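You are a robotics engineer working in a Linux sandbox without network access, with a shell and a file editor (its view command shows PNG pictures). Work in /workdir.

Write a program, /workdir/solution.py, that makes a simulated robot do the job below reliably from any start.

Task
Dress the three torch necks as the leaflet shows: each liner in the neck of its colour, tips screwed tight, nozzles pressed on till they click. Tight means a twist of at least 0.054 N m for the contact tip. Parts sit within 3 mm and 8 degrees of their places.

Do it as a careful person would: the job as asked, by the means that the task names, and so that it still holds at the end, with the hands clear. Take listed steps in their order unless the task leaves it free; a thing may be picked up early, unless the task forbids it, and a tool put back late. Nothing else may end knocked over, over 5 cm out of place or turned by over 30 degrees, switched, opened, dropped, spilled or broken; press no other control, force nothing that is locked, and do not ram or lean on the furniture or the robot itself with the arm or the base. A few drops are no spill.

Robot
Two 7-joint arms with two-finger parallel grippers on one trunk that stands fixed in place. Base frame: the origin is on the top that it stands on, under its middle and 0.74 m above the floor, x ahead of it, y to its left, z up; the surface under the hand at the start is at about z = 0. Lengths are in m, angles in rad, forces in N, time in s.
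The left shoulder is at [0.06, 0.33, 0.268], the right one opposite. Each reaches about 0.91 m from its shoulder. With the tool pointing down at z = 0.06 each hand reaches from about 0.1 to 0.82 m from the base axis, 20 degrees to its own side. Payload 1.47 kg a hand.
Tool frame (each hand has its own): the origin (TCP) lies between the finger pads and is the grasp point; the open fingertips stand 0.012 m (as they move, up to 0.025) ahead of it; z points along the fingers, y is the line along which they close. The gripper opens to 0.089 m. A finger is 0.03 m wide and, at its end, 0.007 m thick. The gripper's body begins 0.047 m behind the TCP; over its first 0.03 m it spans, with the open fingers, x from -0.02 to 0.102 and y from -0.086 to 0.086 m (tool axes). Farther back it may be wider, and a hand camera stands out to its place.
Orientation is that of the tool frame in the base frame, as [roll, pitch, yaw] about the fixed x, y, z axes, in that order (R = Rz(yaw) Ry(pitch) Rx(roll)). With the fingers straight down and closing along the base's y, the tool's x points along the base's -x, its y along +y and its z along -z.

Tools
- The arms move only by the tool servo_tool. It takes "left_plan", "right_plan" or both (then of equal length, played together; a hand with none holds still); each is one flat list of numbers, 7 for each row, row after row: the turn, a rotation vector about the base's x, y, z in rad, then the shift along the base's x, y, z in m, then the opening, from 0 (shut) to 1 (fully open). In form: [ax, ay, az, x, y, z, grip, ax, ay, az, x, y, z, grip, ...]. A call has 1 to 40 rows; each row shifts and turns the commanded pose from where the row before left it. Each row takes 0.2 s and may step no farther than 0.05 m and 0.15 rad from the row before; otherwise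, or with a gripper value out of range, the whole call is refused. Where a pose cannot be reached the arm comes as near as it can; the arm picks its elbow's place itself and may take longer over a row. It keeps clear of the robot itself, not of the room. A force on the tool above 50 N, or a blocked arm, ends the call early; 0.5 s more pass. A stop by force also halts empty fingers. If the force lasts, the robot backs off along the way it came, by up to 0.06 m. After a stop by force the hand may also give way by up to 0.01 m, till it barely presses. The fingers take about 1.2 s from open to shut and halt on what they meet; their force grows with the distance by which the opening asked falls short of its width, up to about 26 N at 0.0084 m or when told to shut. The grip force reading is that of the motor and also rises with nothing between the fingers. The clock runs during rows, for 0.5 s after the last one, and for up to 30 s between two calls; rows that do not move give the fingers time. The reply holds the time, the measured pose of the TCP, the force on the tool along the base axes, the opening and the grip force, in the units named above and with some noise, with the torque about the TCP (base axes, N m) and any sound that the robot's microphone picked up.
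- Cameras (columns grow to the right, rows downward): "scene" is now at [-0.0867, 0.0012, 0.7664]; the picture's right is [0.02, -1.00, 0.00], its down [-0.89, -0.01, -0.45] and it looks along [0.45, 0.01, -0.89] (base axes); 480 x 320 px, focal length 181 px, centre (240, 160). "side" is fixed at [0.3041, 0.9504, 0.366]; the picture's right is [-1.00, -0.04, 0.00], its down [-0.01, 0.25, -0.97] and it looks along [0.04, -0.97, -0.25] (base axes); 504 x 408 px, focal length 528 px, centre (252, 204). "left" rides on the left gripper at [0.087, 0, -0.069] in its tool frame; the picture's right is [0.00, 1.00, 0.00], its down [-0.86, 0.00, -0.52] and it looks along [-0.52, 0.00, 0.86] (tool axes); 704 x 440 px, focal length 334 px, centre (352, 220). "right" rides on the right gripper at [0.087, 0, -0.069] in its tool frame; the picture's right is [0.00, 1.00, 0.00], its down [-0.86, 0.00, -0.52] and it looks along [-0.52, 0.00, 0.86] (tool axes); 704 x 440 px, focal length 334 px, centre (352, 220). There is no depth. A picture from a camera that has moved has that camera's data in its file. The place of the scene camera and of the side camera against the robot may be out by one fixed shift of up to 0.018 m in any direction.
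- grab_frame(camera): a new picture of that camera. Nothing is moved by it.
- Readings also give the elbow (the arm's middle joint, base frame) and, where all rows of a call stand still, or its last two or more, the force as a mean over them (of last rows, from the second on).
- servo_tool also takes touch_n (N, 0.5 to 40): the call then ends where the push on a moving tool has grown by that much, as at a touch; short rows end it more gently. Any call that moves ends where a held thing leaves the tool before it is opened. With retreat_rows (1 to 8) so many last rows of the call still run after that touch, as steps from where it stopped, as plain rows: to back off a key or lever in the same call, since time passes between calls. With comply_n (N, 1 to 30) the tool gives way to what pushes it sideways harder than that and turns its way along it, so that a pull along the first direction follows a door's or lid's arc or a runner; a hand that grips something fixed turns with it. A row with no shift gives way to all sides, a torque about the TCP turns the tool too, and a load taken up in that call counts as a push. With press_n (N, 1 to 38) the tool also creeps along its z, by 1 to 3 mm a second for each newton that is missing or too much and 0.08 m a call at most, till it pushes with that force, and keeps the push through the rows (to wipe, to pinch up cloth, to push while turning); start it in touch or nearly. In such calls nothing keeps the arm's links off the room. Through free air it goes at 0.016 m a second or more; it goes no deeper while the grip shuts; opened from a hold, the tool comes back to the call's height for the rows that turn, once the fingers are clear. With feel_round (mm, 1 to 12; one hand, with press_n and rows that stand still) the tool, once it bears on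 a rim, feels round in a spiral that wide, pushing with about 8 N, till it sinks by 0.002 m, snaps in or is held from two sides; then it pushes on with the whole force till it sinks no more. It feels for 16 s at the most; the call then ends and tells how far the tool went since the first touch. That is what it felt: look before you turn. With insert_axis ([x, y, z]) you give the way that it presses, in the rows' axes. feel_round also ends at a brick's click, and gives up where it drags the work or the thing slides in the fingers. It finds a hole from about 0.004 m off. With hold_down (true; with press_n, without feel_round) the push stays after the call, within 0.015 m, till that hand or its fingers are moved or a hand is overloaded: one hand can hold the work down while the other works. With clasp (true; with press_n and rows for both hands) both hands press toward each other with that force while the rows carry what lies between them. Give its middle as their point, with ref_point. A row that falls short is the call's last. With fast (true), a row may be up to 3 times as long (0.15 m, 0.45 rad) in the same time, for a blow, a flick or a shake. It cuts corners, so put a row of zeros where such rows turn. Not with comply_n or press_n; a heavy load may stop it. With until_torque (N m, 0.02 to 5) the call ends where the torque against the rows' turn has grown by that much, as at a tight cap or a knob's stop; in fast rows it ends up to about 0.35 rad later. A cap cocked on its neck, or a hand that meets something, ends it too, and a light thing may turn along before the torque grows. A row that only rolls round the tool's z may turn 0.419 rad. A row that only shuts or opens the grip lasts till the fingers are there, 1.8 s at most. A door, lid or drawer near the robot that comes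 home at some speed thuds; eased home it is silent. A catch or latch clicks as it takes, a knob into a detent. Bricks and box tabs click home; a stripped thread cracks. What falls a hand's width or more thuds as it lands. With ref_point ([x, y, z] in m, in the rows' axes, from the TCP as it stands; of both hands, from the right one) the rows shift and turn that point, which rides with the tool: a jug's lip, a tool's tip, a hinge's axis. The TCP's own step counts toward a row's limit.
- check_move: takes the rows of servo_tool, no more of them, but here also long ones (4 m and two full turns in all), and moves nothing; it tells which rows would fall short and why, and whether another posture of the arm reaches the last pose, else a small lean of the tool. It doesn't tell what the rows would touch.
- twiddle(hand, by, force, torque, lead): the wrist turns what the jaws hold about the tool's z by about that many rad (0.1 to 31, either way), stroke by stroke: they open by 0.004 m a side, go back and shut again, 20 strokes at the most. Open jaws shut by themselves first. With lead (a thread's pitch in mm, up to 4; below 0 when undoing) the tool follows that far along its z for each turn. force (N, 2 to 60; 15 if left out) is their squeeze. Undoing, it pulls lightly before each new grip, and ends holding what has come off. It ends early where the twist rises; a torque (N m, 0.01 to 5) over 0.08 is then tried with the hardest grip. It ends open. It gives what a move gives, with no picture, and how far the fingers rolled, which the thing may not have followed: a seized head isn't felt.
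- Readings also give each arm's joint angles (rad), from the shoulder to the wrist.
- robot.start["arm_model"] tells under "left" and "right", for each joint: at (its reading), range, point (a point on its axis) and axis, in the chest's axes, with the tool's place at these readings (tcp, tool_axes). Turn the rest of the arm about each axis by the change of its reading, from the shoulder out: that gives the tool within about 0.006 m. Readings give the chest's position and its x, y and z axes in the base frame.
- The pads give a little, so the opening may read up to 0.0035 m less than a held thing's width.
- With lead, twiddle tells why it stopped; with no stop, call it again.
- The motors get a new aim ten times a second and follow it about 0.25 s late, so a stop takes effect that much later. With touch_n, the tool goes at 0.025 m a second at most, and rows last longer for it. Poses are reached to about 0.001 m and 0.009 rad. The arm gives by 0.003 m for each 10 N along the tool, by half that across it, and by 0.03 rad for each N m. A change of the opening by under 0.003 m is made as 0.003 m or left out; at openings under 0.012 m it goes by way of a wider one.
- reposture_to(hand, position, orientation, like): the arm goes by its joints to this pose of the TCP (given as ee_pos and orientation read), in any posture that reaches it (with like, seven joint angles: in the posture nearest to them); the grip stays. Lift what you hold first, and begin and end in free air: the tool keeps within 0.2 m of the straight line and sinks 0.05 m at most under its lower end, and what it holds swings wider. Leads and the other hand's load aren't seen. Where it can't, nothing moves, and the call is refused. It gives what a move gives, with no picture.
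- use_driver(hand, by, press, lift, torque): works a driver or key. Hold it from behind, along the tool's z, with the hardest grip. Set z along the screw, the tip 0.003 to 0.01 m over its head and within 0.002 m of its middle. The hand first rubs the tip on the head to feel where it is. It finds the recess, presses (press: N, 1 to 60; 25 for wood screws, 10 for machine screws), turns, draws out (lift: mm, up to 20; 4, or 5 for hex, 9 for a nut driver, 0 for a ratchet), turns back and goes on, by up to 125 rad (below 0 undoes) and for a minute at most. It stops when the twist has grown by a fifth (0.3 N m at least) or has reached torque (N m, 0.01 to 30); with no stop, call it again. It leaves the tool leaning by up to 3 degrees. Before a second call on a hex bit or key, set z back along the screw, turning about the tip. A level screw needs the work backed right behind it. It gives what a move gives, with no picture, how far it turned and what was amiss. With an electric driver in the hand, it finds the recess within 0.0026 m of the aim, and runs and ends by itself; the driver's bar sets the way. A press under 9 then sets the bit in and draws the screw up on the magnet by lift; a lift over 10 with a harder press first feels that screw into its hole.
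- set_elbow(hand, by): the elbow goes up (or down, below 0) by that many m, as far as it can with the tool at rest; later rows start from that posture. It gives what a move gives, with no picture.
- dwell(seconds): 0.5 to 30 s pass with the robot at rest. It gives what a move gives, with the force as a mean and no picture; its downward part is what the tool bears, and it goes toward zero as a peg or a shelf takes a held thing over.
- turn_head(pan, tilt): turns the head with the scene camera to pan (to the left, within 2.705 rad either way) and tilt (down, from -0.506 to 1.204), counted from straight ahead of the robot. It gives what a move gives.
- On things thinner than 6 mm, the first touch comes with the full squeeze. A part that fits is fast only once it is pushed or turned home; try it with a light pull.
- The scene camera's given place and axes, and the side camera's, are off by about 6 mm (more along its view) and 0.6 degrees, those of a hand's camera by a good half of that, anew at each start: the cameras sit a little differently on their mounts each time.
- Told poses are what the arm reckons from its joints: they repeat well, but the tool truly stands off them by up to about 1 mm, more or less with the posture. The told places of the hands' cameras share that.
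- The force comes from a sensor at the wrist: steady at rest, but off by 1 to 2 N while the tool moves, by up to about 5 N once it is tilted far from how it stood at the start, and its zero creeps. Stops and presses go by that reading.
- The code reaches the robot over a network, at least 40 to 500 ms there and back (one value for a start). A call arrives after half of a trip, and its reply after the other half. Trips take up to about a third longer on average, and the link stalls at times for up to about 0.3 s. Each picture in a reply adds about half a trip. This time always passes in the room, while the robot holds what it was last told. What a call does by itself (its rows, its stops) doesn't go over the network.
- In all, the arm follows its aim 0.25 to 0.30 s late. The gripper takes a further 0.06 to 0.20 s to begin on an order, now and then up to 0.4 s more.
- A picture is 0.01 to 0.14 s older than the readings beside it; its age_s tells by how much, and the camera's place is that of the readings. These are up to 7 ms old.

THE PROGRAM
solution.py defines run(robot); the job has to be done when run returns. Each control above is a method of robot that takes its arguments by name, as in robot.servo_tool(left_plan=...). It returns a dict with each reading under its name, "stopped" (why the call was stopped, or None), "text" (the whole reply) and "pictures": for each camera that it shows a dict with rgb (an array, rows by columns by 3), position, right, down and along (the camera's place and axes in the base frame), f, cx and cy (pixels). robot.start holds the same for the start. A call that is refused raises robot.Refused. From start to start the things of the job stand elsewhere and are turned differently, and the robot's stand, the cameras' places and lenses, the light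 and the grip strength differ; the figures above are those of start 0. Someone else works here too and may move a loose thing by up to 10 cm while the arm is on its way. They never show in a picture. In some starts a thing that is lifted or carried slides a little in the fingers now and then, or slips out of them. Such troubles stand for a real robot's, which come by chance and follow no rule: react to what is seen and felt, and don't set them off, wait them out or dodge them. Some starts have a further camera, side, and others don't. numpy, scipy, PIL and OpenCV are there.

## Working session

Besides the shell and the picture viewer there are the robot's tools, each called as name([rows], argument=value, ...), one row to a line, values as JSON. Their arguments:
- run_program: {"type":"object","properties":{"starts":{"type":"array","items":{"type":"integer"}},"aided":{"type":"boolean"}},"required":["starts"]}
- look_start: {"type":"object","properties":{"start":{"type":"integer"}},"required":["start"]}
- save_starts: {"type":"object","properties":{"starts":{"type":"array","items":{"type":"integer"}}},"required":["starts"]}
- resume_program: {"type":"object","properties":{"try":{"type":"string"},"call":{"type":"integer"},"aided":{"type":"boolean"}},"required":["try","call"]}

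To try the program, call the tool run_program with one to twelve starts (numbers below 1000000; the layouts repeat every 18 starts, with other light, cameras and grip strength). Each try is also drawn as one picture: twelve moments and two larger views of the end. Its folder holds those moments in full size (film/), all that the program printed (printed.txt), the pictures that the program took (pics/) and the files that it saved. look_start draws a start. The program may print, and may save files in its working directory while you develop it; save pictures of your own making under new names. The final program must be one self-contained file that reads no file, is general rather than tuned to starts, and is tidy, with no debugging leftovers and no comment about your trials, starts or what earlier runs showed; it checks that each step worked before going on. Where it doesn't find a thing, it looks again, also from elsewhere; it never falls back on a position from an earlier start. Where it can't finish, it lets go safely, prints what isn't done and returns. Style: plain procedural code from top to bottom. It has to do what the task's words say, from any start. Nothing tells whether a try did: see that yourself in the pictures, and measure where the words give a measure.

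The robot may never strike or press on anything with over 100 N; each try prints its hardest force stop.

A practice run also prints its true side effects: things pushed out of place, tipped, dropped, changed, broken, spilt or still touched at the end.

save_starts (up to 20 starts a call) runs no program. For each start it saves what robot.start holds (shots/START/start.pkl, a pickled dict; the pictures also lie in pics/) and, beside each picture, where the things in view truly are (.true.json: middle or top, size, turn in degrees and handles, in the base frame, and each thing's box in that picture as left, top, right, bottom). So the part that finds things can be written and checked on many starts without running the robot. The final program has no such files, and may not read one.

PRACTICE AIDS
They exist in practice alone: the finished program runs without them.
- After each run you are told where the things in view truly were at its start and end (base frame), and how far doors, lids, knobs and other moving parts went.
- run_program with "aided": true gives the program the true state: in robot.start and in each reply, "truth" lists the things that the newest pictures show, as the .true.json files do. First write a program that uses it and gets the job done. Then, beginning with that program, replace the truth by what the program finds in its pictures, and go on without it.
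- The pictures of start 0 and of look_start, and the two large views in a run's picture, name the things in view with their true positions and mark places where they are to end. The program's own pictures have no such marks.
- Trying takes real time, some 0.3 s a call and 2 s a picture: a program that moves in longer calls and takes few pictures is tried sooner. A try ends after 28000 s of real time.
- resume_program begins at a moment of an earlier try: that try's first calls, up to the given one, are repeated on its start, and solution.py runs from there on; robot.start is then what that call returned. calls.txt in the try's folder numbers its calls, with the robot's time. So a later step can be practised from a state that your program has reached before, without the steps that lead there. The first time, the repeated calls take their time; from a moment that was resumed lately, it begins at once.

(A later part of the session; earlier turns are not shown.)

run_program(starts=[128,129,130,131,132,133,134,135,136,137,138,139])

```text
start 128: the program ran to its end; ended at 1622 s after 733 calls; force stops 0; side effects: none; picture: runs/043_start128/film.png
truly, at the start (base frame, m): insulator ring middle [0.093, 0.011, 0.006], turned -86.0 degrees; gas diffuser middle [0.054, 0.214, 0.007], turned 115.0 degrees; insulator ring middle [0.115, 0.198, 0.006], turned -164.0 degrees; gas diffuser middle [0.261, 0.204, 0.007], turned 71.0 degrees; insulator ring middle [0.257, 0.38, 0.006], turned -71.0 degrees; gas diffuser middle [0.219, 0.194, 0.007], turned 133.0 degrees; contact tip middle [0.407, -0.164, 0.006], turned -5.0 degrees; plated nozzle middle [0.002, -0.183, 0.013], turned -40.0 degrees; contact tip middle [0.159, -0.106, 0.006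], turned -57.0 degrees; plated nozzle middle [0.339, 0.094, 0.013], turned 133.0 degrees; contact tip middle [0.445, -0.255, 0.006], turned -50.0 degrees; plated nozzle middle [0.237, -0.223, 0.013], turned -34.0 degrees; leaflet middle [0.518, 0.104, 0.133], turned -99.0 degrees
truly, at the end (base frame, m): insulator ring middle [0.24, 0.085, 0.098], turned 78.0 degrees; gas diffuser middle [0.24, 0.0, 0.111], turned 47.0 degrees; insulator ring middle [0.24, 0.0, 0.098], turned 41.0 degrees; gas diffuser middle [0.24, -0.085, 0.111], turned -112.0 degrees; insulator ring middle [0.24, -0.085, 0.098], turned 98.0 degrees; gas diffuser middle [0.24, 0.085, 0.111], turned -11.0 degrees; plated nozzle middle [0.24, -0.084, 0.131], turned -99.0 degrees; contact tip middle [0.24, 0.085, 0.137], turned 83.0 degrees; plated nozzle middle [0.24, 0.085, 0.131], turned 100.0 degrees; plated nozzle middle [0.24, 0.0, 0.131], turned -81.0 degrees
the fingers missed the diffuser; trying again
All three necks are dressed.

start 129: the program ran to its end; ended at 1747 s after 790 calls; force stops 0; side effects: none; picture: runs/043_start129/film.png
truly, at the start (base frame, m): blue wire liner middle [0.405, 0.2, 0.029], turned -90.0 degrees; insulator ring middle [0.341, 0.164, 0.006], turned -113.0 degrees; gas diffuser middle [0.152, 0.36, 0.007], turned 75.0 degrees; red wire liner middle [0.405, 0.15, 0.029], turned -90.0 degrees; insulator ring middle [0.222, -0.077, 0.006], turned 162.0 degrees; gas diffuser middle [0.195, 0.007, 0.007], turned -133.0 degrees; yellow wire liner middle [0.405, 0.25, 0.029], turned -90.0 degrees; insulator ring middle [0.348, 0.299, 0.006], turned 113.0 degrees; gas diffuser middle [0.172, 0.305, 0.007], turned 117.0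 degrees; contact tip middle [0.439, 0.028, 0.006], turned 2.0 degrees; plated nozzle middle [0.106, -0.158, 0.013], turned 6.0 degrees; contact tip middle [0.214, -0.293, 0.006], turned -45.0 degrees; plated nozzle middle [0.457, -0.128, 0.013], turned 109.0 degrees; contact tip middle [0.242, -0.16, 0.006], turned -170.0 degrees; plated nozzle middle [0.426, -0.245, 0.013], turned -23.0 degrees; leaflet middle [0.622, -0.075, 0.133], turned -81.0 degrees
truly, at the end (base frame, m): blue wire liner middle [0.34, 0.035, 0.117], turned 98.0 degrees; insulator ring middle [0.34, -0.05, 0.098], turned -133.0 degrees; gas diffuser middle [0.34, -0.135, 0.111], turned -130.0 degrees; red wire liner middle [0.34, -0.05, 0.117], turned -104.0 degrees; insulator ring middle [0.34, 0.036, 0.098], turned -180.0 degrees; gas diffuser middle [0.34, 0.035, 0.111], turned -113.0 degrees; yellow wire liner middle [0.34, -0.134, 0.117], turned -141.0 degrees; insulator ring middle [0.34, -0.135, 0.098], turned 64.0 degrees; gas diffuser middle [0.34, -0.05, 0.111], turned -73.0 degrees; contact tip middle [0.34, -0.05, 0.137], turned -72.0 degrees; plated nozzle middle [0.339, -0.049, 0.132], turned 76.0 degrees; contact tip middle [0.34, -0.135, 0.137], turned 90.0 degrees; plated nozzle middle [0.34, -0.135, 0.131], turned -80.0 degrees; contact tip middle [0.34, 0.035, 0.137], turned 91.0 degrees; plated nozzle middle [0.34, 0.035, 0.131], turned -89.0 degrees
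All three necks are dressed.

start 130: the program ran to its end; ended at 1547 s after 767 calls; force stops 0; side effects: none; picture: runs/043_start130/film.png
truly, at the start (base frame, m): blue wire liner middle [0.305, 0.25, 0.029], turned -90.0 degrees; insulator ring middle [0.243, 0.178, 0.006], turned -11.0 degrees; gas diffuser middle [0.329, 0.064, 0.007], turned 32.0 degrees; red wire liner middle [0.305, 0.2, 0.029], turned -90.0 degrees; insulator ring middle [0.097, 0.07, 0.006], turned -75.0 degrees; gas diffuser middle [0.101, 0.202, 0.007], turned -28.0 degrees; yellow wire liner middle [0.305, 0.3, 0.029], turned -90.0 degrees; insulator ring middle [0.174, 0.055, 0.006], turned -98.0 degrees; gas diffuser middle [0.244, 0.224, 0.007], turned 72.0 degrees; contact tip middle [0.185, -0.213, 0.006], turned -167.0 degrees; plated nozzle middle [0.393, -0.383, 0.013], turned 155.0 degrees; contact tip middle [0.369, -0.208, 0.006], turned 164.0 degrees; plated nozzle middle [0.249, -0.319, 0.013], turned 27.0 degrees; contact tip middle [0.342, 0.013, 0.006], turned -43.0 degrees; plated nozzle middle [0.087, -0.074, 0.013], turned 174.0 degrees; leaflet middle [0.525, -0.084, 0.133], turned -93.0 degrees
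truly, at the end (base frame, m): blue wire liner middle [0.24, 0.085, 0.117], turned -33.0 degrees; insulator ring middle [0.24, 0.085, 0.098], turned 97.0 degrees; gas diffuser middle [0.24, 0.085, 0.111], turned -156.0 degrees; red wire liner middle [0.24, 0.0, 0.117], turned -76.0 degrees; insulator ring middle [0.241, 0.0, 0.098], turned -87.0 degrees; gas diffuser middle [0.24, -0.085, 0.111], turned 156.0 degrees; yellow wire liner middle [0.239, -0.085, 0.117], turned 46.0 degrees; insulator ring middle [0.24, -0.085, 0.098], turned -105.0 degrees; gas diffuser middle [0.24, 0.0, 0.111], turned 64.0 degrees; contact tip middle [0.24, 0.0, 0.137], turned -119.0 degrees; plated nozzle middle [0.24, -0.001, 0.131], turned 104.0 degrees; contact tip middle [0.24, 0.085, 0.137], turned 93.0 degrees; plated nozzle middle [0.239, -0.086, 0.132], turned 88.0 degrees; contact tip middle [0.24, -0.085, 0.137], turned 85.0 degrees; plated nozzle middle [0.24, 0.085, 0.131], turned -104.0 degrees
the fingers missed the diffuser; trying again
All three necks are dressed.

start 131: the program ran to its end; ended at 1593 s after 785 calls; force stops 0; side effects: none; picture: runs/043_start131/film.png
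truly, at the start (base frame, m): blue wire liner middle [0.405, 0.2, 0.029], turned -90.0 degrees; insulator ring middle [0.238, 0.081, 0.006], turned -75.0 degrees; gas diffuser middle [0.441, -0.072, 0.007], turned 140.0 degrees; red wire liner middle [0.405, 0.15, 0.029], turned -90.0 degrees; insulator ring middle [0.242, 0.194, 0.006], turned 43.0 degrees; gas diffuser middle [0.146, 0.017, 0.007], turned -83.0 degrees; yellow wire liner middle [0.405, 0.25, 0.029], turned -90.0 degrees; insulator ring middle [0.091, 0.102, 0.006], turned -151.0 degrees; gas diffuser middle [0.2, 0.305, 0.007], turned -90.0 degrees; contact tip middle [0.203, -0.038, 0.006], turned 50.0 degrees; plated nozzle middle [0.201, -0.443, 0.013], turned 41.0 degrees; contact tip middle [0.175, -0.204, 0.006], turned -122.0 degrees; plated nozzle middle [0.249, -0.249, 0.013], turned -125.0 degrees; contact tip middle [0.201, -0.101, 0.006], turned 162.0 degrees; plated nozzle middle [0.339, -0.303, 0.013], turned 70.0 degrees; leaflet middle [0.591, 0.025, 0.133], turned -92.0 degrees
truly, at the end (base frame, m): blue wire liner middle [0.34, 0.035, 0.117], turned 107.0 degrees; insulator ring middle [0.34, 0.035, 0.098], turned 67.0 degrees; gas diffuser middle [0.34, -0.05, 0.111], turned 176.0 degrees; red wire liner middle [0.34, -0.05, 0.117], turned -104.0 degrees; insulator ring middle [0.34, -0.05, 0.098], turned 35.0 degrees; gas diffuser middle [0.34, 0.035, 0.111], turned -122.0 degrees; yellow wire liner middle [0.34, -0.135, 0.117], turned -141.0 degrees; insulator ring middle [0.34, -0.135, 0.098], turned -162.0 degrees; gas diffuser middle [0.34, -0.135, 0.111], turned 81.0 degrees; contact tip middle [0.34, 0.035, 0.137], turned 79.0 degrees; plated nozzle middle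 [0.34, -0.135, 0.131], turned -93.0 degrees; contact tip middle [0.34, -0.135, 0.137], turned 82.0 degrees; plated nozzle middle [0.34, -0.051, 0.131], turned 73.0 degrees; contact tip middle [0.34, -0.05, 0.137], turned 90.0 degrees; plated nozzle middle [0.34, 0.035, 0.131], turned -76.0 degrees
All three necks are dressed.

start 132: the program ran to its end; ended at 1620 s after 742 calls; force stops 0; side effects: none; picture: runs/043_start132/film.png
truly, at the start (base frame, m): blue wire liner middle [0.355, 0.15, 0.029], turned -90.0 degrees; insulator ring middle [0.468, 0.062, 0.006], turned -154.0 degrees; red wire liner middle [0.355, 0.1, 0.029], turned -90.0 degrees; insulator ring middle [0.172, 0.021, 0.006], turned -93.0 degrees; gas diffuser middle [0.185, -0.142, 0.007], turned 151.0 degrees; yellow wire liner middle [0.355, 0.2, 0.029], turned -90.0 degrees; insulator ring middle [0.453, 0.206, 0.006], turned 178.0 degrees; gas diffuser middle [0.414, 0.004, 0.007], turned -90.0 degrees; contact tip middle [0.221, -0.374, 0.006], turned -16.0 degrees; plated nozzle middle [0.399, -0.282, 0.013], turned -158.0 degrees; contact tip middle [0.401, -0.101, 0.006], turned -30.0 degrees; plated nozzle middle [0.183, -0.184, 0.013], turned 1.0 degrees; contact tip middle [0.421, -0.382, 0.006], turned 141.0 degrees; plated nozzle middle [0.114, -0.411, 0.013], turned -161.0 degrees; leaflet middle [0.571, -0.199, 0.133], turned -90.0 degrees
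truly, at the end (base frame, m): insulator ring middle [0.29, -0.015, 0.098], turned -164.0 degrees; insulator ring middle [0.29, -0.185, 0.098], turned 135.0 degrees; gas diffuser middle [0.29, -0.185, 0.111], turned 67.0 degrees; insulator ring middle [0.29, -0.1, 0.098], turned 157.0 degrees; gas diffuser middle [0.29, -0.1, 0.111], turned -129.0 degrees; contact tip middle [0.29, -0.185, 0.137], turned -103.0 degrees; plated nozzle middle [0.29, -0.1, 0.132], turned -94.0 degrees; contact tip middle [0.29, -0.015, 0.137], turned 94.0 degrees; plated nozzle middle [0.29, -0.015, 0.131], turned -100.0 degrees; contact tip middle [0.29, -0.1, 0.137], turned 101.0 degrees; plated nozzle middle [0.29, -0.185, 0.131], turned 133.0 degrees
the fingers missed the ring; trying again
All three necks are dressed.

start 133: the program ran to its end; ended at 1596 s after 788 calls; force stops 0; side effects: none; picture: runs/043_start133/film.png
truly, at the start (base frame, m): blue wire liner middle [0.355, 0.25, 0.029], turned -90.0 degrees; insulator ring middle [0.385, 0.065, 0.006], turned -27.0 degrees; gas diffuser middle [0.3, 0.187, 0.007], turned 50.0 degrees; red wire liner middle [0.355, 0.2, 0.029], turned -90.0 degrees; insulator ring middle [0.481, 0.304, 0.006], turned 78.0 degrees; gas diffuser middle [0.28, 0.253, 0.007], turned -69.0 degrees; yellow wire liner middle [0.355, 0.3, 0.029], turned -90.0 degrees; insulator ring middle [0.133, 0.163, 0.006], turned -68.0 degrees; gas diffuser middle [0.212, 0.403, 0.007], turned -20.0 degrees; contact tip middle [0.277, -0.198, 0.006], turned -163.0 degrees; plated nozzle middle [0.262, -0.326, 0.013], turned 100.0 degrees; contact tip middle [0.222, -0.104, 0.006], turned -99.0 degrees; plated nozzle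 middle [0.14, -0.14, 0.013], turned 168.0 degrees; contact tip middle [0.344, -0.16, 0.006], turned 28.0 degrees; plated nozzle middle [0.141, -0.395, 0.013], turned -93.0 degrees; leaflet middle [0.55, -0.089, 0.133], turned -83.0 degrees
truly, at the end (base frame, m): blue wire liner middle [0.29, 0.085, 0.117], turned 122.0 degrees; insulator ring middle [0.29, -0.085, 0.098], turned 14.0 degrees; gas diffuser middle [0.29, 0.085, 0.111], turned 41.0 degrees; red wire liner middle [0.29, 0.0, 0.117], turned -140.0 degrees; insulator ring middle [0.29, 0.085, 0.098], turned 40.0 degrees; gas diffuser middle [0.29, 0.0, 0.111], turned -93.0 degrees; yellow wire liner middle [0.29, -0.085, 0.117], turned -131.0 degrees; insulator ring middle [0.29, 0.0, 0.098], turned 66.0 degrees; gas diffuser middle [0.29, -0.084, 0.111], turned 141.0 degrees; contact tip middle [0.29, -0.085, 0.137], turned -104.0 degrees; plated nozzle middle [0.29, -0.001, 0.131], turned 89.0 degrees; contact tip middle [0.29, 0.0, 0.137], turned 103.0 degrees; plated nozzle middle [0.29, 0.085, 0.131], turned -103.0 degrees; contact tip middle [0.29, 0.085, 0.137], turned -92.0 degrees; plated nozzle middle [0.29, -0.084, 0.131], turned 79.0 degrees
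the fingers missed the tip; trying again
All three necks are dressed.

start 134: the program ran to its end; ended at 1633 s after 810 calls; force stops 0; side effects: none; picture: runs/043_start134/film.png
truly, at the start (base frame, m): blue wire liner middle [0.405, 0.2, 0.029], turned -90.0 degrees; insulator ring middle [0.449, 0.082, 0.006], turned 118.0 degrees; gas diffuser middle [0.262, -0.127, 0.007], turned -179.0 degrees; red wire liner middle [0.405, 0.15, 0.029], turned -90.0 degrees; insulator ring middle [0.223, -0.09, 0.006], turned 11.0 degrees; gas diffuser middle [0.26, 0.289, 0.007], turned -36.0 degrees; yellow wire liner middle [0.405, 0.25, 0.029], turned -90.0 degrees; insulator ring middle [0.323, 0.258, 0.006], turned -80.0 degrees; gas diffuser middle [0.553, 0.333, 0.007], turned -10.0 degrees; contact tip middle [0.341, -0.236, 0.006], turned 55.0 degrees; plated nozzle middle [0.458, -0.089, 0.013], turned 84.0 degrees; contact tip middle [0.297, -0.41, 0.006], turned -28.0 degrees; plated nozzle middle [0.43, -0.311, 0.013], turned 85.0 degrees; contact tip middle [0.265, -0.022, 0.006], turned 178.0 degrees; plated nozzle middle [0.172, -0.287, 0.013], turned -32.0 degrees; leaflet middle [0.621, -0.052, 0.133], turned -82.0 degrees
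truly, at the end (base frame, m): insulator ring middle [0.341, -0.05, 0.098], turned 101.0 degrees; gas diffuser middle [0.34, 0.035, 0.111], turned 174.0 degrees; insulator ring middle [0.34, 0.036, 0.098], turned 29.0 degrees; gas diffuser middle [0.34, -0.05, 0.111], turned 120.0 degrees; insulator ring middle [0.34, -0.135, 0.098], turned -112.0 degrees; gas diffuser middle [0.34, -0.135, 0.111], turned 130.0 degrees; contact tip middle [0.34, 0.035, 0.137], turned 86.0 degrees; plated nozzle middle [0.34, -0.05, 0.131], turned -75.0 degrees; contact tip middle [0.34, -0.135, 0.137], turned -84.0 degrees; plated nozzle middle [0.34, 0.035, 0.131], turned -85.0 degrees; contact tip middle [0.34, -0.05, 0.137], turned -98.0 degrees; plated nozzle middle [0.34, -0.136, 0.131], turned -80.0 degrees
the nozzle isn't as it was seen before; trying again
All three necks are dressed.

start 135: the program ran to its end; ended at 1900 s after 842 calls; force stops 0; side effects: none; picture: runs/043_start135/film.png
truly, at the start (base frame, m): blue wire liner middle [0.405, 0.2, 0.029], turned -90.0 degrees; insulator ring middle [0.459, 0.074, 0.006], turned -49.0 degrees; gas diffuser middle [0.433, 0.006, 0.007], turned -79.0 degrees; red wire liner middle [0.405, 0.15, 0.029], turned -90.0 degrees; insulator ring middle [0.496, 0.314, 0.006], turned -64.0 degrees; gas diffuser middle [0.342, 0.24, 0.007], turned 115.0 degrees; yellow wire liner middle [0.405, 0.25, 0.029], turned -90.0 degrees; insulator ring middle [0.303, 0.379, 0.006], turned -98.0 degrees; gas diffuser middle [0.34, 0.133, 0.007], turned -133.0 degrees; contact tip middle [0.193, -0.337, 0.006], turned 70.0 degrees; plated nozzle middle [0.381, -0.496, 0.013], turned -165.0 degrees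; contact tip middle [0.434, -0.241, 0.006], turned -28.0 degrees; plated nozzle middle [0.224, -0.012, 0.013], turned 87.0 degrees; contact tip middle [0.273, -0.032, 0.006], turned -20.0 degrees; plated nozzle middle [0.305, -0.317, 0.013], turned -34.0 degrees; leaflet middle [0.626, -0.075, 0.133], turned -90.0 degrees
truly, at the end (base frame, m): blue wire liner middle [0.34, 0.035, 0.117], turned 99.0 degrees; insulator ring middle [0.34, -0.135, 0.098], turned -86.0 degrees; gas diffuser middle [0.34, 0.035, 0.111], turned -89.0 degrees; red wire liner middle [0.34, -0.05, 0.117], turned -104.0 degrees; insulator ring middle [0.34, 0.036, 0.098], turned -119.0 degrees; gas diffuser middle [0.34, -0.135, 0.111], turned 75.0 degrees; yellow wire liner middle [0.34, -0.135, 0.117], turned -142.0 degrees; insulator ring middle [0.34, -0.05, 0.098], turned 27.0 degrees; gas diffuser middle [0.34, -0.05, 0.111], turned -142.0 degrees; plated nozzle middle [0.34, -0.049, 0.131], turned -82.0 degrees; contact tip middle [0.34, 0.035, 0.137], turned 95.0 degrees; plated nozzle middle [0.34, 0.035, 0.131], turned 78.0 degrees; contact tip middle [0.34, -0.135, 0.137], turned 164.0 degrees; plated nozzle middle [0.34, -0.135, 0.131], turned 85.0 degrees
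the ring left the fingers; trying again
the ring isn't to be seen on the red neck
the tip left the fingers; trying again
All three necks are dressed.

start 136: the program ran to its end; ended at 1498 s after 770 calls; force stops 0; side effects: none; picture: runs/043_start136/film.png
truly, at the start (base frame, m): blue wire liner middle [0.405, 0.3, 0.029], turned -90.0 degrees; insulator ring middle [0.251, -0.083, 0.006], turned -68.0 degrees; gas diffuser middle [0.232, 0.229, 0.007], turned 29.0 degrees; red wire liner middle [0.405, 0.25, 0.029], turned -90.0 degrees; insulator ring middle [0.35, 0.244, 0.006], turned 5.0 degrees; gas diffuser middle [0.318, 0.319, 0.007], turned -165.0 degrees; yellow wire liner middle [0.405, 0.35, 0.029], turned -90.0 degrees; insulator ring middle [0.261, 0.347, 0.006], turned -41.0 degrees; gas diffuser middle [0.453, 0.208, 0.007], turned -146.0 degrees; contact tip middle [0.453, -0.005, 0.006], turned -49.0 degrees; plated nozzle middle [0.365, -0.125, 0.013], turned 21.0 degrees; contact tip middle [0.266, 0.127, 0.006], turned 119.0 degrees; plated nozzle middle [0.284, -0.022, 0.013], turned 141.0 degrees; contact tip middle [0.242, -0.177, 0.006], turned -38.0 degrees; plated nozzle middle [0.33, -0.344, 0.013], turned 139.0 degrees; leaflet middle [0.596, -0.087, 0.133], turned -90.0 degrees
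truly, at the end (base frame, m): blue wire liner middle [0.34, 0.135, 0.117], turned 98.0 degrees; insulator ring middle [0.34, 0.135, 0.098], turned -73.0 degrees; gas diffuser middle [0.34, 0.05, 0.111], turned -178.0 degrees; red wire liner middle [0.34, 0.05, 0.117], turned -111.0 degrees; insulator ring middle [0.34, 0.05, 0.098], turned -21.0 degrees; gas diffuser middle [0.34, -0.035, 0.111], turned -139.0 degrees; yellow wire liner middle [0.341, -0.035, 0.117], turned -130.0 degrees; insulator ring middle [0.34, -0.035, 0.098], turned -82.0 degrees; gas diffuser middle [0.339, 0.135, 0.111], turned -156.0 degrees; contact tip middle [0.34, 0.05, 0.137], turned -85.0 degrees; plated nozzle middle [0.34, 0.135, 0.131], turned -103.0 degrees; contact tip middle [0.34, -0.035, 0.137], turned -102.0 degrees; plated nozzle middle [0.34, -0.035, 0.131], turned 148.0 degrees; contact tip middle [0.34, 0.135, 0.137], turned 83.0 degrees; plated nozzle middle [0.34, 0.05, 0.131], turned 101.0 degrees
the diffuser isn't as it was seen before; trying again
All three necks are dressed.

start 137: the program ran to its end; ended at 1584 s after 790 calls; force stops 0; side effects: none; picture: runs/043_start137/film.png
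truly, at the start (base frame, m): blue wire liner middle [0.355, 0.15, 0.029], turned -90.0 degrees; insulator ring middle [0.225, -0.1, 0.006], turned 30.0 degrees; gas diffuser middle [0.371, -0.035, 0.007], turned -62.0 degrees; red wire liner middle [0.355, 0.1, 0.029], turned -90.0 degrees; insulator ring middle [0.253, 0.148, 0.006], turned -92.0 degrees; gas diffuser middle [0.213, -0.02, 0.007], turned 180.0 degrees; yellow wire liner middle [0.355, 0.2, 0.029], turned -90.0 degrees; insulator ring middle [0.146, 0.122, 0.006], turned 11.0 degrees; gas diffuser middle [0.297, 0.257, 0.007], turned -144.0 degrees; contact tip middle [0.371, 0.036, 0.006], turned -77.0 degrees; plated nozzle middle [0.023, -0.245, 0.013], turned 156.0 degrees; contact tip middle [0.343, -0.302, 0.006], turned 20.0 degrees; plated nozzle middle [0.215, -0.275, 0.013], turned -42.0 degrees; contact tip middle [0.206, -0.489, 0.006], turned 121.0 degrees; plated nozzle middle [0.211, -0.193, 0.013], turned -158.0 degrees; leaflet middle [0.545, -0.024, 0.133], turned -76.0 degrees
truly, at the end (base frame, m): blue wire liner middle [0.289, -0.015, 0.117], turned 130.0 degrees; insulator ring middle [0.29, -0.1, 0.098], turned 37.0 degrees; gas diffuser middle [0.29, -0.185, 0.111], turned 108.0 degrees; red wire liner middle [0.289, -0.1, 0.117], turned -96.0 degrees; insulator ring middle [0.29, -0.015, 0.098], turned 49.0 degrees; gas diffuser middle [0.29, -0.1, 0.111], turned -170.0 degrees; yellow wire liner middle [0.29, -0.185, 0.117], turned -123.0 degrees; insulator ring middle [0.29, -0.185, 0.098], turned 137.0 degrees; gas diffuser middle [0.29, -0.015, 0.111], turned -167.0 degrees; contact tip middle [0.29, -0.1, 0.137], turned 107.0 degrees; plated nozzle middle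 [0.29, -0.185, 0.131], turned -106.0 degrees; contact tip middle [0.29, -0.015, 0.137], turned -97.0 degrees; plated nozzle middle [0.29, -0.1, 0.131], turned -80.0 degrees; contact tip middle [0.29, -0.185, 0.137], turned -14.0 degrees; plated nozzle middle [0.29, -0.015, 0.132], turned -115.0 degrees
the tip left the fingers; trying again
All three necks are dressed.

start 138: the program ran to its end; ended at 1553 s after 796 calls; force stops 0; side effects: none; picture: runs/043_start138/film.png
truly, at the start (base frame, m): blue wire liner middle [0.405, 0.2, 0.029], turned -90.0 degrees; insulator ring middle [0.26, 0.32, 0.006], turned 167.0 degrees; gas diffuser middle [0.434, 0.304, 0.007], turned 118.0 degrees; red wire liner middle [0.405, 0.15, 0.029], turned -90.0 degrees; insulator ring middle [0.483, 0.273, 0.006], turned -75.0 degrees; gas diffuser middle [0.457, -0.105, 0.007], turned -70.0 degrees; yellow wire liner middle [0.405, 0.25, 0.029], turned -90.0 degrees; insulator ring middle [0.445, 0.068, 0.006], turned -165.0 degrees; gas diffuser middle [0.294, -0.015, 0.007], turned 66.0 degrees; contact tip middle [0.217, -0.152, 0.006], turned -91.0 degrees; plated nozzle middle [0.229, -0.258, 0.013], turned 143.0 degrees; contact tip middle [0.436, -0.367, 0.006], turned 69.0 degrees; plated nozzle middle [0.2, -0.078, 0.013], turned -165.0 degrees; contact tip middle [0.447, -0.153, 0.006], turned -121.0 degrees; plated nozzle middle [0.356, -0.245, 0.013], turned 12.0 degrees; leaflet middle [0.616, -0.042, 0.133], turned -100.0 degrees
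truly, at the end (base frame, m): blue wire liner middle [0.34, 0.035, 0.117], turned 8.0 degrees; insulator ring middle [0.34, -0.135, 0.098], turned -10.0 degrees; gas diffuser middle [0.34, 0.035, 0.111], turned -99.0 degrees; red wire liner middle [0.34, -0.05, 0.117], turned -102.0 degrees; insulator ring middle [0.341, -0.05, 0.098], turned -130.0 degrees; gas diffuser middle [0.34, -0.05, 0.111], turned 37.0 degrees; yellow wire liner middle [0.34, -0.135, 0.117], turned -142.0 degrees; insulator ring middle [0.34, 0.035, 0.098], turned 155.0 degrees; gas diffuser middle [0.34, -0.135, 0.111], turned 28.0 degrees; contact tip middle [0.34, -0.05, 0.137], turned -75.0 degrees; plated nozzle middle [0.34, -0.135, 0.131], turned 68.0 degrees; plated nozzle middle [0.34, -0.05, 0.131], turned 80.0 degrees; contact tip middle [0.34, 0.035, 0.137], turned -83.0 degrees; plated nozzle middle [0.34, 0.035, 0.131], turned 87.0 degrees
All three necks are dressed.

start 139: the program ran to its end; ended at 1545 s after 830 calls; force stops 0; side effects: none; picture: runs/043_start139/film.png
truly, at the start (base frame, m): blue wire liner middle [0.355, 0.2, 0.029], turned -90.0 degrees; insulator ring middle [0.422, 0.161, 0.006], turned -129.0 degrees; gas diffuser middle [0.09, 0.004, 0.007], turned 157.0 degrees; red wire liner middle [0.355, 0.15, 0.029], turned -90.0 degrees; insulator ring middle [0.536, 0.247, 0.006], turned 33.0 degrees; gas diffuser middle [0.329, 0.379, 0.007], turned 10.0 degrees; yellow wire liner middle [0.355, 0.25, 0.029], turned -90.0 degrees; insulator ring middle [0.146, 0.029, 0.006], turned -73.0 degrees; gas diffuser middle [0.228, 0.104, 0.007], turned -4.0 degrees; contact tip middle [0.166, -0.075, 0.006], turned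 -20.0 degrees; plated nozzle middle [0.252, -0.029, 0.013], turned -91.0 degrees; contact tip middle [0.249, -0.099, 0.006], turned 88.0 degrees; plated nozzle middle [0.414, -0.451, 0.013], turned 40.0 degrees; contact tip middle [0.062, -0.146, 0.006], turned 30.0 degrees; plated nozzle middle [0.196, -0.16, 0.013], turned -10.0 degrees; leaflet middle [0.577, -0.089, 0.133], turned -90.0 degrees
truly, at the end (base frame, m): blue wire liner middle [0.29, 0.035, 0.117], turned -101.0 degrees; insulator ring middle [0.29, 0.035, 0.098], turned -155.0 degrees; gas diffuser middle [0.29, -0.135, 0.111], turned -1.0 degrees; red wire liner middle [0.29, -0.051, 0.117], turned -98.0 degrees; insulator ring middle [0.29, -0.135, 0.098], turned -23.0 degrees; gas diffuser middle [0.4, 0.216, 0.01], turned -93.0 degrees; yellow wire liner middle [0.29, -0.135, 0.117], turned -140.0 degrees; insulator ring middle [0.29, -0.05, 0.098], turned -56.0 degrees; gas diffuser middle [0.29, 0.035, 0.111], turned -177.0 degrees; contact tip middle [0.29, 0.035, 0.137], turned -98.0 degrees; plated nozzle middle [0.29, -0.135, 0.131], turned 59.0 degrees; contact tip middle [0.29, -0.135, 0.137], turned -101.0 degrees; plated nozzle middle [0.29, -0.05, 0.131], turned 98.0 degrees; contact tip middle [0.29, -0.05, 0.137], turned -70.0 degrees; plated nozzle middle [0.289, 0.036, 0.131], turned -89.0 degrees
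the blue liner left the fingers; trying again
the blue liner lay where no grasp fits; trying again
the diffuser left the fingers; trying again
All three necks are dressed.
```

```bash
cd /workdir && ls runs/043_start139 | head; cat runs/043_start139/printed.txt; ls runs/043_start139/pics | wc -l; wc -l runs/043_start139/calls.txt; head -5 runs/043_start139/calls.txt | cut -c1-300; ls src dev
```

```text
calls.txt
film
film.png
pics
printed.txt
solution.py
the blue liner left the fingers; trying again
the blue liner lay where no grasp fits; trying again
the diffuser left the fingers; trying again
All three necks are dressed.
312
830 runs/043_start139/calls.txt
1 1.8 s reposture_to
2 3.4 s reposture_to
3 5.0 s reposture_to
4 6.6 s reposture_to
5 8.2 s reposture_to
dev:
a.py
b.py
ba.py
ba2.py
build.sh
c.py
core0.py
debug.py
dims.py
dims2.py
dims3.py
e.py
ed.py
exp6.py
exp7.py
fing.py
fing2.py
g1.py
g2.py
g3.py
g4.py
g5.py
g6.py
g7.py
gb.py
gb2.py
geo.py
gf.py
hb.py
k.py
last.sh
lg.sh
lib0.py
lib1.py
load.py
mc.py
mont.py
ov.py
pb.py
proof.py
rb.py
sb.py
show.py
slips.py
solution_039.py
survdata.py
t.py
t2.py
t4.py
unused.py
w1.py
why.py
wrap.py
x1.py
x2.py
x3.py
x4.py
x5.py
x6.py
x7.py
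x8.py
x9.py

src:
10_geometry.py
20_arms.py
30_shapes.py
40_vision.py
45_colours.py
50_room.py
55_parts.py
60_motion.py
70_grasps.py
75_looking.py
80_handling.py
85_necks.py
90_job.py
```

View /workdir/runs/043_start139/film.png

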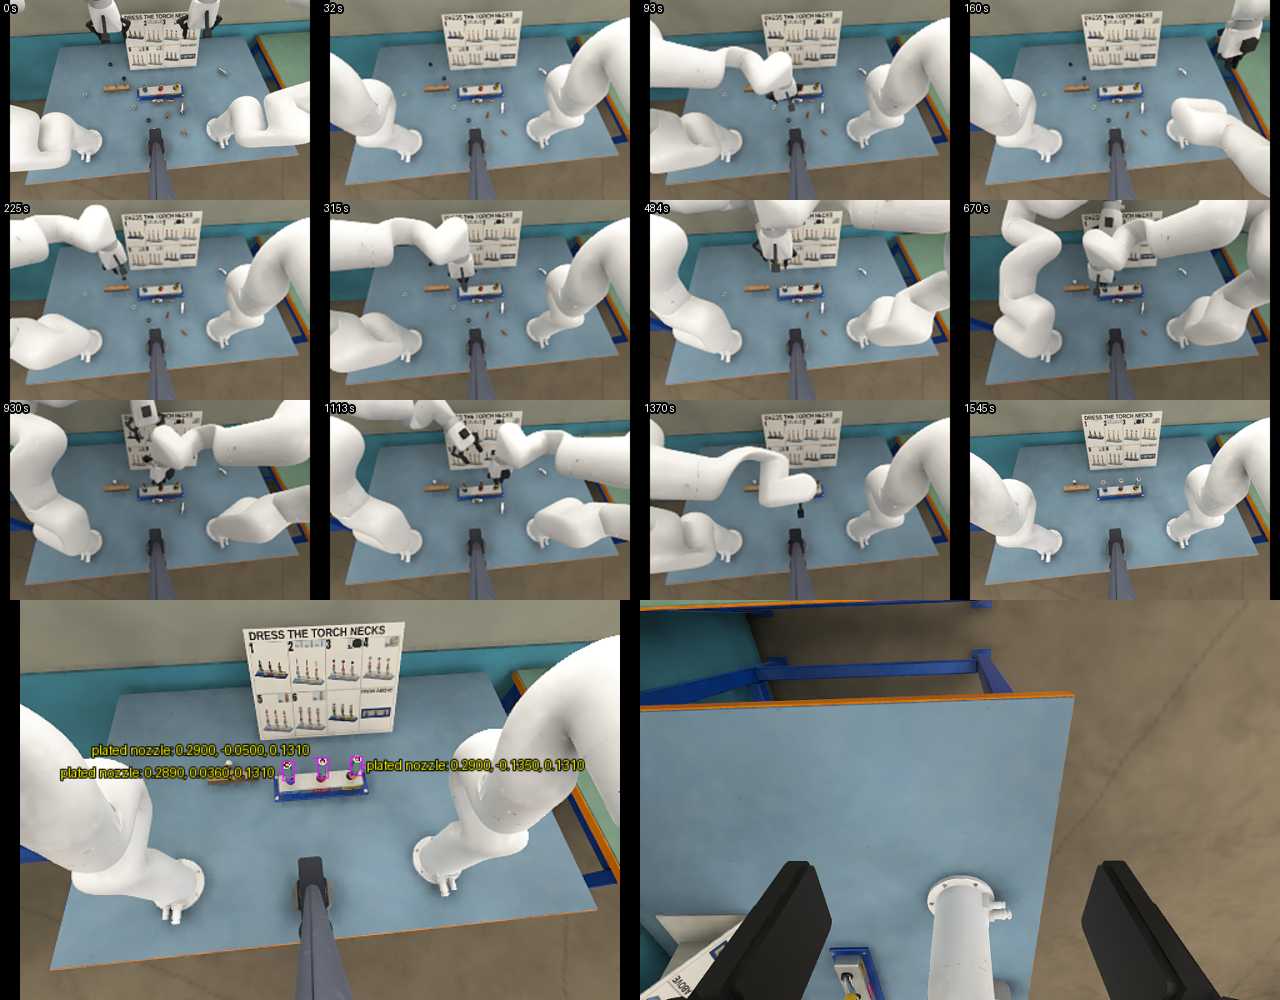

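```bash
cd /workdir && cat src/85_necks.py
```

```text
# ---------------------------------------------------------------- work at a neck

# For each kind: how low its foot is taken while held, and how low it must have got to be let go.
DEPTHS = {"liner": (0.099, 0.114), "ring": (0.104, 0.123), "diffuser": (0.106, 0.123),
          "tip": (0.118, 0.1245), "nozzle": (0.108, 0.116)}
# For each kind: the opening at which the fingertips bear on its top, and the push that takes it home.
PUSHES = {"liner": (0.0, 4), "ring": (0.017, 5), "diffuser": (0.0165, 5), "nozzle": (0.005, 17)}
TIP_TORQUE, TIP_LEAD = 0.09, 1.0


def family(kind):
    return kind.split()[-1]


def neck_solids(job, colour):
    """A neck and what it wears, as (kind, pose)."""
    T = pose(p=job["necks"][colour])
    return [("collar", T), ("stem", T)] + [(kind, shifted(T, SEATS[kind] * Z)) for kind in job["dressed"][colour]]


def neck_top(job, colour):
    return max(T[2, 3] + length(kind) for kind, T in neck_solids(job, colour))


def foot_of(job, hand):
    return apply(tool_pose(job, hand), job["held"][hand]["pose"][:3, 3]) + job["bias"][hand]


def register(job, view, colour, screens, anew=True):
    """Shift the view's camera across its line of sight till the neck lies where the picture shows it.

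    That gives the hand's bias: how far it truly stands from where it reads. Unless `anew`, a known one is kept.
    """
    hand, solids = view["hand"], neck_solids(job, colour)
    spread, reaches, kept = 2 * MM, (5, 3, 2, 1.5), hand in job["bias"] and not anew
    if kept:
        view["camera"], spread, reaches = shifted(view["camera"], job["bias"][hand]), 0.4 * MM, (2, 1.5)
    across = frame(job["necks"][colour] + 0.11 * Z - eye(view))[:, :2]
    items = [(view, solid_edges(kind, [solid for solid in solids if solid[0] != kind] + screens),
              lambda x, T=T: shifted(T, across @ x)) for kind, T in solids]
    view["camera"] = shifted(view["camera"], -across @ fit_edges(items, [spread, spread], reaches)[0])
    if not kept:
        job["bias"][hand] = (view["camera"] @ inverse(job["mounts"][hand]) - tool_pose(job, hand))[:3, 3]
    return view


def bring_to_neck(job, hand, kind, colour):
    """Set the hand over the neck, with the part or to work on it, and the other hand's camera where it sees both."""
    spotter, neck, width = other(hand), job["necks"][colour], 2 * radius(kind)
    U = job["held"][hand]["pose"] if job["held"][hand] else inverse(tool_at(DOWN, BARE[kind] * Z, 0, 0, width))
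    low, high = DEPTHS[family(kind)][0], neck_top(job, colour) + 0.02 + length(kind) * (not job["held"][hand])
    targets = np.array([pose(turn(yaw * Z), neck + low * Z) @ inverse(U) for yaw in np.arange(0, 6.2, np.pi / 12)])
    job["bias"] = {}
    park(job, spotter)
    postures, costs = rate_poses(job, hand, targets, 0.5 + 0.5 * targets[:, 0, 0], (high - low) * Z,
                                 gripper_boxes(width + 0.012), room_boxes(job, neck=colour), arm_body(job, spotter))
    go_to_best(job, hand, np.array([shifted(T, (high - low) * Z) for T in targets]), postures, costs)
    tool = tool_pose(job, hand)
    bare = apply(tool @ U, np.linspace(0.05, 0.6, 8)[:, None] * length(kind) * Z)[:8 * bool(job["held"][hand])]
    boxes, centres, radii = arm_body(job, hand)
    sweep = placed(shifted(tool, (low - high) * Z), gripper_boxes(width + 0.012))[6:]
    if kind == "tip":
        sweep += disc_boxes(neck + 0.21 * Z, 0.11, 0.1)
    sight = unit(apply(tool, CAMERA[:3, 3]) - bare.mean(0)) if len(bare) else Z

    def liking(sights):
        return 5 * ramp(sights @ sight, 0.2, 0.9) + 5 * ("liner" in kind) * ramp(np.abs(sights @ tool[:3, 1]), 0.7, 0.2)

    probes = np.vstack([bare, neck + np.outer([0.09, 0.1, 0.11, 0.12], Z)])
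    go_to_best(job, spotter, *rate_looks(job, spotter, probes, (0.3, 0.15, 0.5), (0.23, 0.27, 0.31), liking,
                                         (boxes[:12], centres, radii), colour, sweep))
    set_grip(job, spotter, OPEN)


def line_up(job, hand, colour):
    """Stand the held part on the neck's axis, a little above it."""
    held = job["held"][hand]
    kind = held["kind"]
    for _ in range(3):
        screens = [(kind, tool_pose(job, hand) @ held["pose"])]
        gauge(job, hand, [register(job, look(job, name, colour), colour, screens) for name in HANDS])
        goal = job["necks"][colour] + (neck_top(job, colour) + 5 * MM) * Z - job["bias"][hand]
        T = job["aim"][hand] @ held["pose"]
        target = pose(swing(T[:3, 2], Z) @ T[:3, :3], goal) @ inverse(held["pose"])
        boxes = room_boxes(job, neck=colour) + arm_body(job, other(hand))[0]
        if box_gaps(target[None], hand_boxes(job, hand), boxes)[0] < 2 * MM or not can_move(job, hand, target):
            raise Trouble(f"the {kind} has turned in the fingers")
        move(job, hand, target, 0.005, touch_n=5)
        if norm((T[:3, 3] - goal) * [1, 1, 0.3]) < 1.5 * MM and T[2, 2] > np.cos(0.05):
            break
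    settle(job, hand, held["pose"][:3, 3], goal)


def press(job, hand, force, **options):
    """Push straight down with this force."""
    call(job, "servo_tool", **{hand + "_plan": [0, 0, 0, 0, 0, 0, job["grip"][hand]] * 5}, press_n=force, **options)
    job["aim"][hand] = tool_pose(job, hand)


def bear_down(job, hand, force):
    """Go down step by step till a new click or this force, making up for the way the arm swerves under the load."""
    begin, idle, clicked = tool_pose(job, hand)[:3, 3], job["reading"][hand + "_ft_force"][2], job["clicked"]
    for _ in range(24):
        if job["clicked"] != clicked or job["reading"][hand + "_ft_force"][2] - idle > force:
            break
        swerve = (tool_pose(job, hand)[:3, 3] - begin) * [1, 1, 0]
        move_by(job, hand, -2 * MM * Z - swerve, 0.001, touch_n=15)


def lower(job, hand, colour, depth, enough):
    """Lower the held part toward the depth, feeling for the way where it bears on a rim; whether it is on the neck."""
    for _ in range(2):
        if foot_of(job, hand)[2] > enough:
            move_by(job, hand, (depth - foot_of(job, hand)[2]) * Z, 0.0015, touch_n=3)
        if foot_of(job, hand)[2] > enough:
            press(job, hand, 8, feel_round=3)
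        if norm((foot_of(job, hand) - job["necks"][colour])[:2]) > 4.5 * MM:
            return False
    return foot_of(job, hand)[2] < enough


def set_on(job, hand, colour):
    """Put the held part onto the neck and let go of it."""
    kind = job["held"][hand]["kind"]
    for _ in range(3):
        line_up(job, hand, colour)
        if lower(job, hand, colour, *DEPTHS[family(kind)]):
            if kind == "tip":
                press(job, hand, 6)
            let_go(job, hand)
            return
        move_by(job, hand, (neck_top(job, colour) + 5 * MM - foot_of(job, hand)[2]) * Z, 0.005)
    raise Trouble(f"the {kind} doesn't go onto the {colour} neck")


def upright_lift(job, kind, colour, views):
    """How far above its seat the views show the part upright on this neck, and the fit."""
    covers, seat = neck_solids(job, colour), pose(p=job["necks"][colour] + SEATS[kind] * Z)
    shifts = grid([0, -0.7, 0.7], [0, -0.7, 0.7], np.arange(-1, 30, 0.5)).reshape(-1, 3) * MM
    rows = as_row(kind, seat) + np.pad(shifts, ((0, 0), (0, 3)))
    fits = joint_fit(views, kind, rows, False, covers)
    first = shifts[fits.argmax()]
    # The brass stem under a tip would pass for its foot, so only its upper edges count.
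    above, reaches = (BARE[kind], (5, 3.5, 2.5, 1.5)) if kind == "tip" else (-np.inf, (2.5, 2, 1.5))
    items = [(view, solid_edges(kind, covers, above), lambda x: shifted(seat, first + x)) for view in views]
    return first[2] + fit_edges(items, [0.5 * MM, 0.5 * MM, 0.6 * reaches[0] * MM], reaches)[0][2], fits.max()


def leaning_lift(job, kind, colour, views):
    """How far above its seat the views show the part on this neck, the slope of its lean, and the fit."""
    covers, seat = neck_solids(job, colour), job["necks"][colour] + SEATS[kind] * Z

    def score(xs):
        axes = unit(np.pad(xs[:, 3:], ((0, 0), (0, 1)), constant_values=1))
        rows = np.hstack([seat + xs[:, :3] + axes * length(kind) / 2, axes])
        astray = ramp(norm(xs[:, :2]), 2 * MM, 6 * MM) + ramp(xs[:, 2], 0, -4 * MM) + ramp(norm(xs[:, 3:]), 0.25, 0.5)
        return joint_fit(views, kind, rows, False, covers) - astray

    leans = np.linspace(-0.2, 0.2, 9)
    starts = grid([0], [0], np.arange(0, 0.02, 0.002), leans, leans).reshape(-1, 5)
    x, fit = climb(score, starts, np.array([1 * MM, 1 * MM, 1 * MM, 0.03, 0.03]), 5, 120)
    return x[2], np.append(x[3:], 0), fit


def height_on_neck(job, kind, colour, views):
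    """How far the part stands above its seat on this neck, or None where the views don't show it; and its lean."""
    if kind != "nozzle":
        lift, fit = upright_lift(job, kind, colour, views)
        if fit > 0.37:
            return lift, np.zeros(3)
    lift, lean, fit = leaning_lift(job, kind, colour, views)
    return lift if fit > (0.38 if kind == "nozzle" else 0.45) else None, lean


def inspect(job, hand, kind, colour):
    """Draw the hand up from the neck and see how high the part stands there, and how it leans."""
    T = tool_pose(job, hand)
    move_by(job, hand, max(0.0, SEATS[kind] + length(kind) + 0.06 - T[2, 3]) * Z, 0.012)
    screens = [(kind, pose(p=job["necks"][colour] + (SEATS[kind] + k) * Z))
               for k in (0, 0.01, 0.02) if "liner" not in kind]
    # A nozzle hides most of its neck, which leaves too little to place the cameras by anew.
    views = [register(job, look(job, name, colour), colour, screens, kind != "nozzle") for name in HANDS]
    return height_on_neck(job, kind, colour, views)


def stand_over(job, hand, colour, height, width):
    """Set the empty hand upright on the neck's axis, its fingertips at this height."""
    R = job["aim"][hand][:3, :3]
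    goal = job["necks"][colour] + (height + finger_end(width)) * Z - job["bias"][hand]
    move(job, hand, pose(swing(R[:, 2], -Z) @ R, goal), 0.005, touch_n=6)
    settle(job, hand, finger_end(width) * Z, goal - finger_end(width) * Z)


def push_home(job, hand, kind, colour, lift, attempt):
    """Push a part down to its seat with the fingertips: harder with each attempt, but gently once it has clicked."""
    width, force = PUSHES[family(kind)]
    force /= 1 + 2 * (kind == "nozzle" and job["clicked"])
    stand_over(job, hand, colour, SEATS[kind] + length(kind) + lift + 0.012, width)
    set_grip(job, hand, width)
    move_by(job, hand, -(lift + 0.014) * Z, 0.002, touch_n=3)
    bear_down(job, hand, force * min(1 + 0.5 * attempt, 2))
    move_by(job, hand, 0.035 * Z, 0.008)
    set_grip(job, hand, 0.04)


def straighten(job, hand, colour, lean):
    """Take a nozzle that sits askew by its top, and draw that to the neck's axis and down; the arm gives a little."""
    reach = 0.8 * length("nozzle")
    set_grip(job, hand, 0.04)
    stand_over(job, hand, colour, SEATS["nozzle"] + reach + 0.016, 0.02)
    move_by(job, hand, reach * lean)
    if move_by(job, hand, -0.016 * Z, 0.003, touch_n=4):
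        set_grip(job, hand, 0)
        move_by(job, hand, -reach * lean - 2.5 * MM * unit(lean) - 5 * MM * Z, 0.001, touch_n=12)
        set_grip(job, hand, 0.04)


def screw_tight(job, hand, colour, lift):
    """Turn the tip down its thread till the wrist feels the twist; whether it did."""
    set_grip(job, hand, 0.024)
    stand_over(job, hand, colour, SEATS["tip"] + length("tip") + lift + 5 * MM, 0.012)
    stand_over(job, hand, colour, SEATS["tip"] + BARE["tip"] + lift, 0.012)
    for _ in range(3):
        text = call(job, "twiddle", hand=hand, by=28, lead=TIP_LEAD, torque=TIP_TORQUE)["text"]
        job["aim"][hand] = tool_pose(job, hand)
        if "stopped" in text:
            break
    set_grip(job, hand, 0.03)
    return "rose to the torque" in text


def finish(job, hand, kind, colour):
    """Bring a part that was let go on a neck to its seat and see that it is there; False if it isn't on the neck."""
    fast = {"tip": False, "nozzle": job["clicked"]}.get(kind, True)
    for attempt, play in enumerate(np.array([2, 2, 2.5, 3, 3]) * MM):
        lift, lean = inspect(job, hand, kind, colour)
        snapped = kind == "nozzle" and job["clicked"]
        if lift is None:
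            return snapped
        if snapped and norm(lean) > np.radians(3.2) and attempt < 3:
            straighten(job, hand, colour, lean)
        elif fast and lift < play:
            return True
        elif kind == "tip":
            fast = screw_tight(job, hand, colour, lift)
        else:
            push_home(job, hand, kind, colour, lift, attempt)
            fast = fast or job["clicked"] or attempt > 1
    raise Hopeless(f"the {kind} doesn't go home on the {colour} neck")
```

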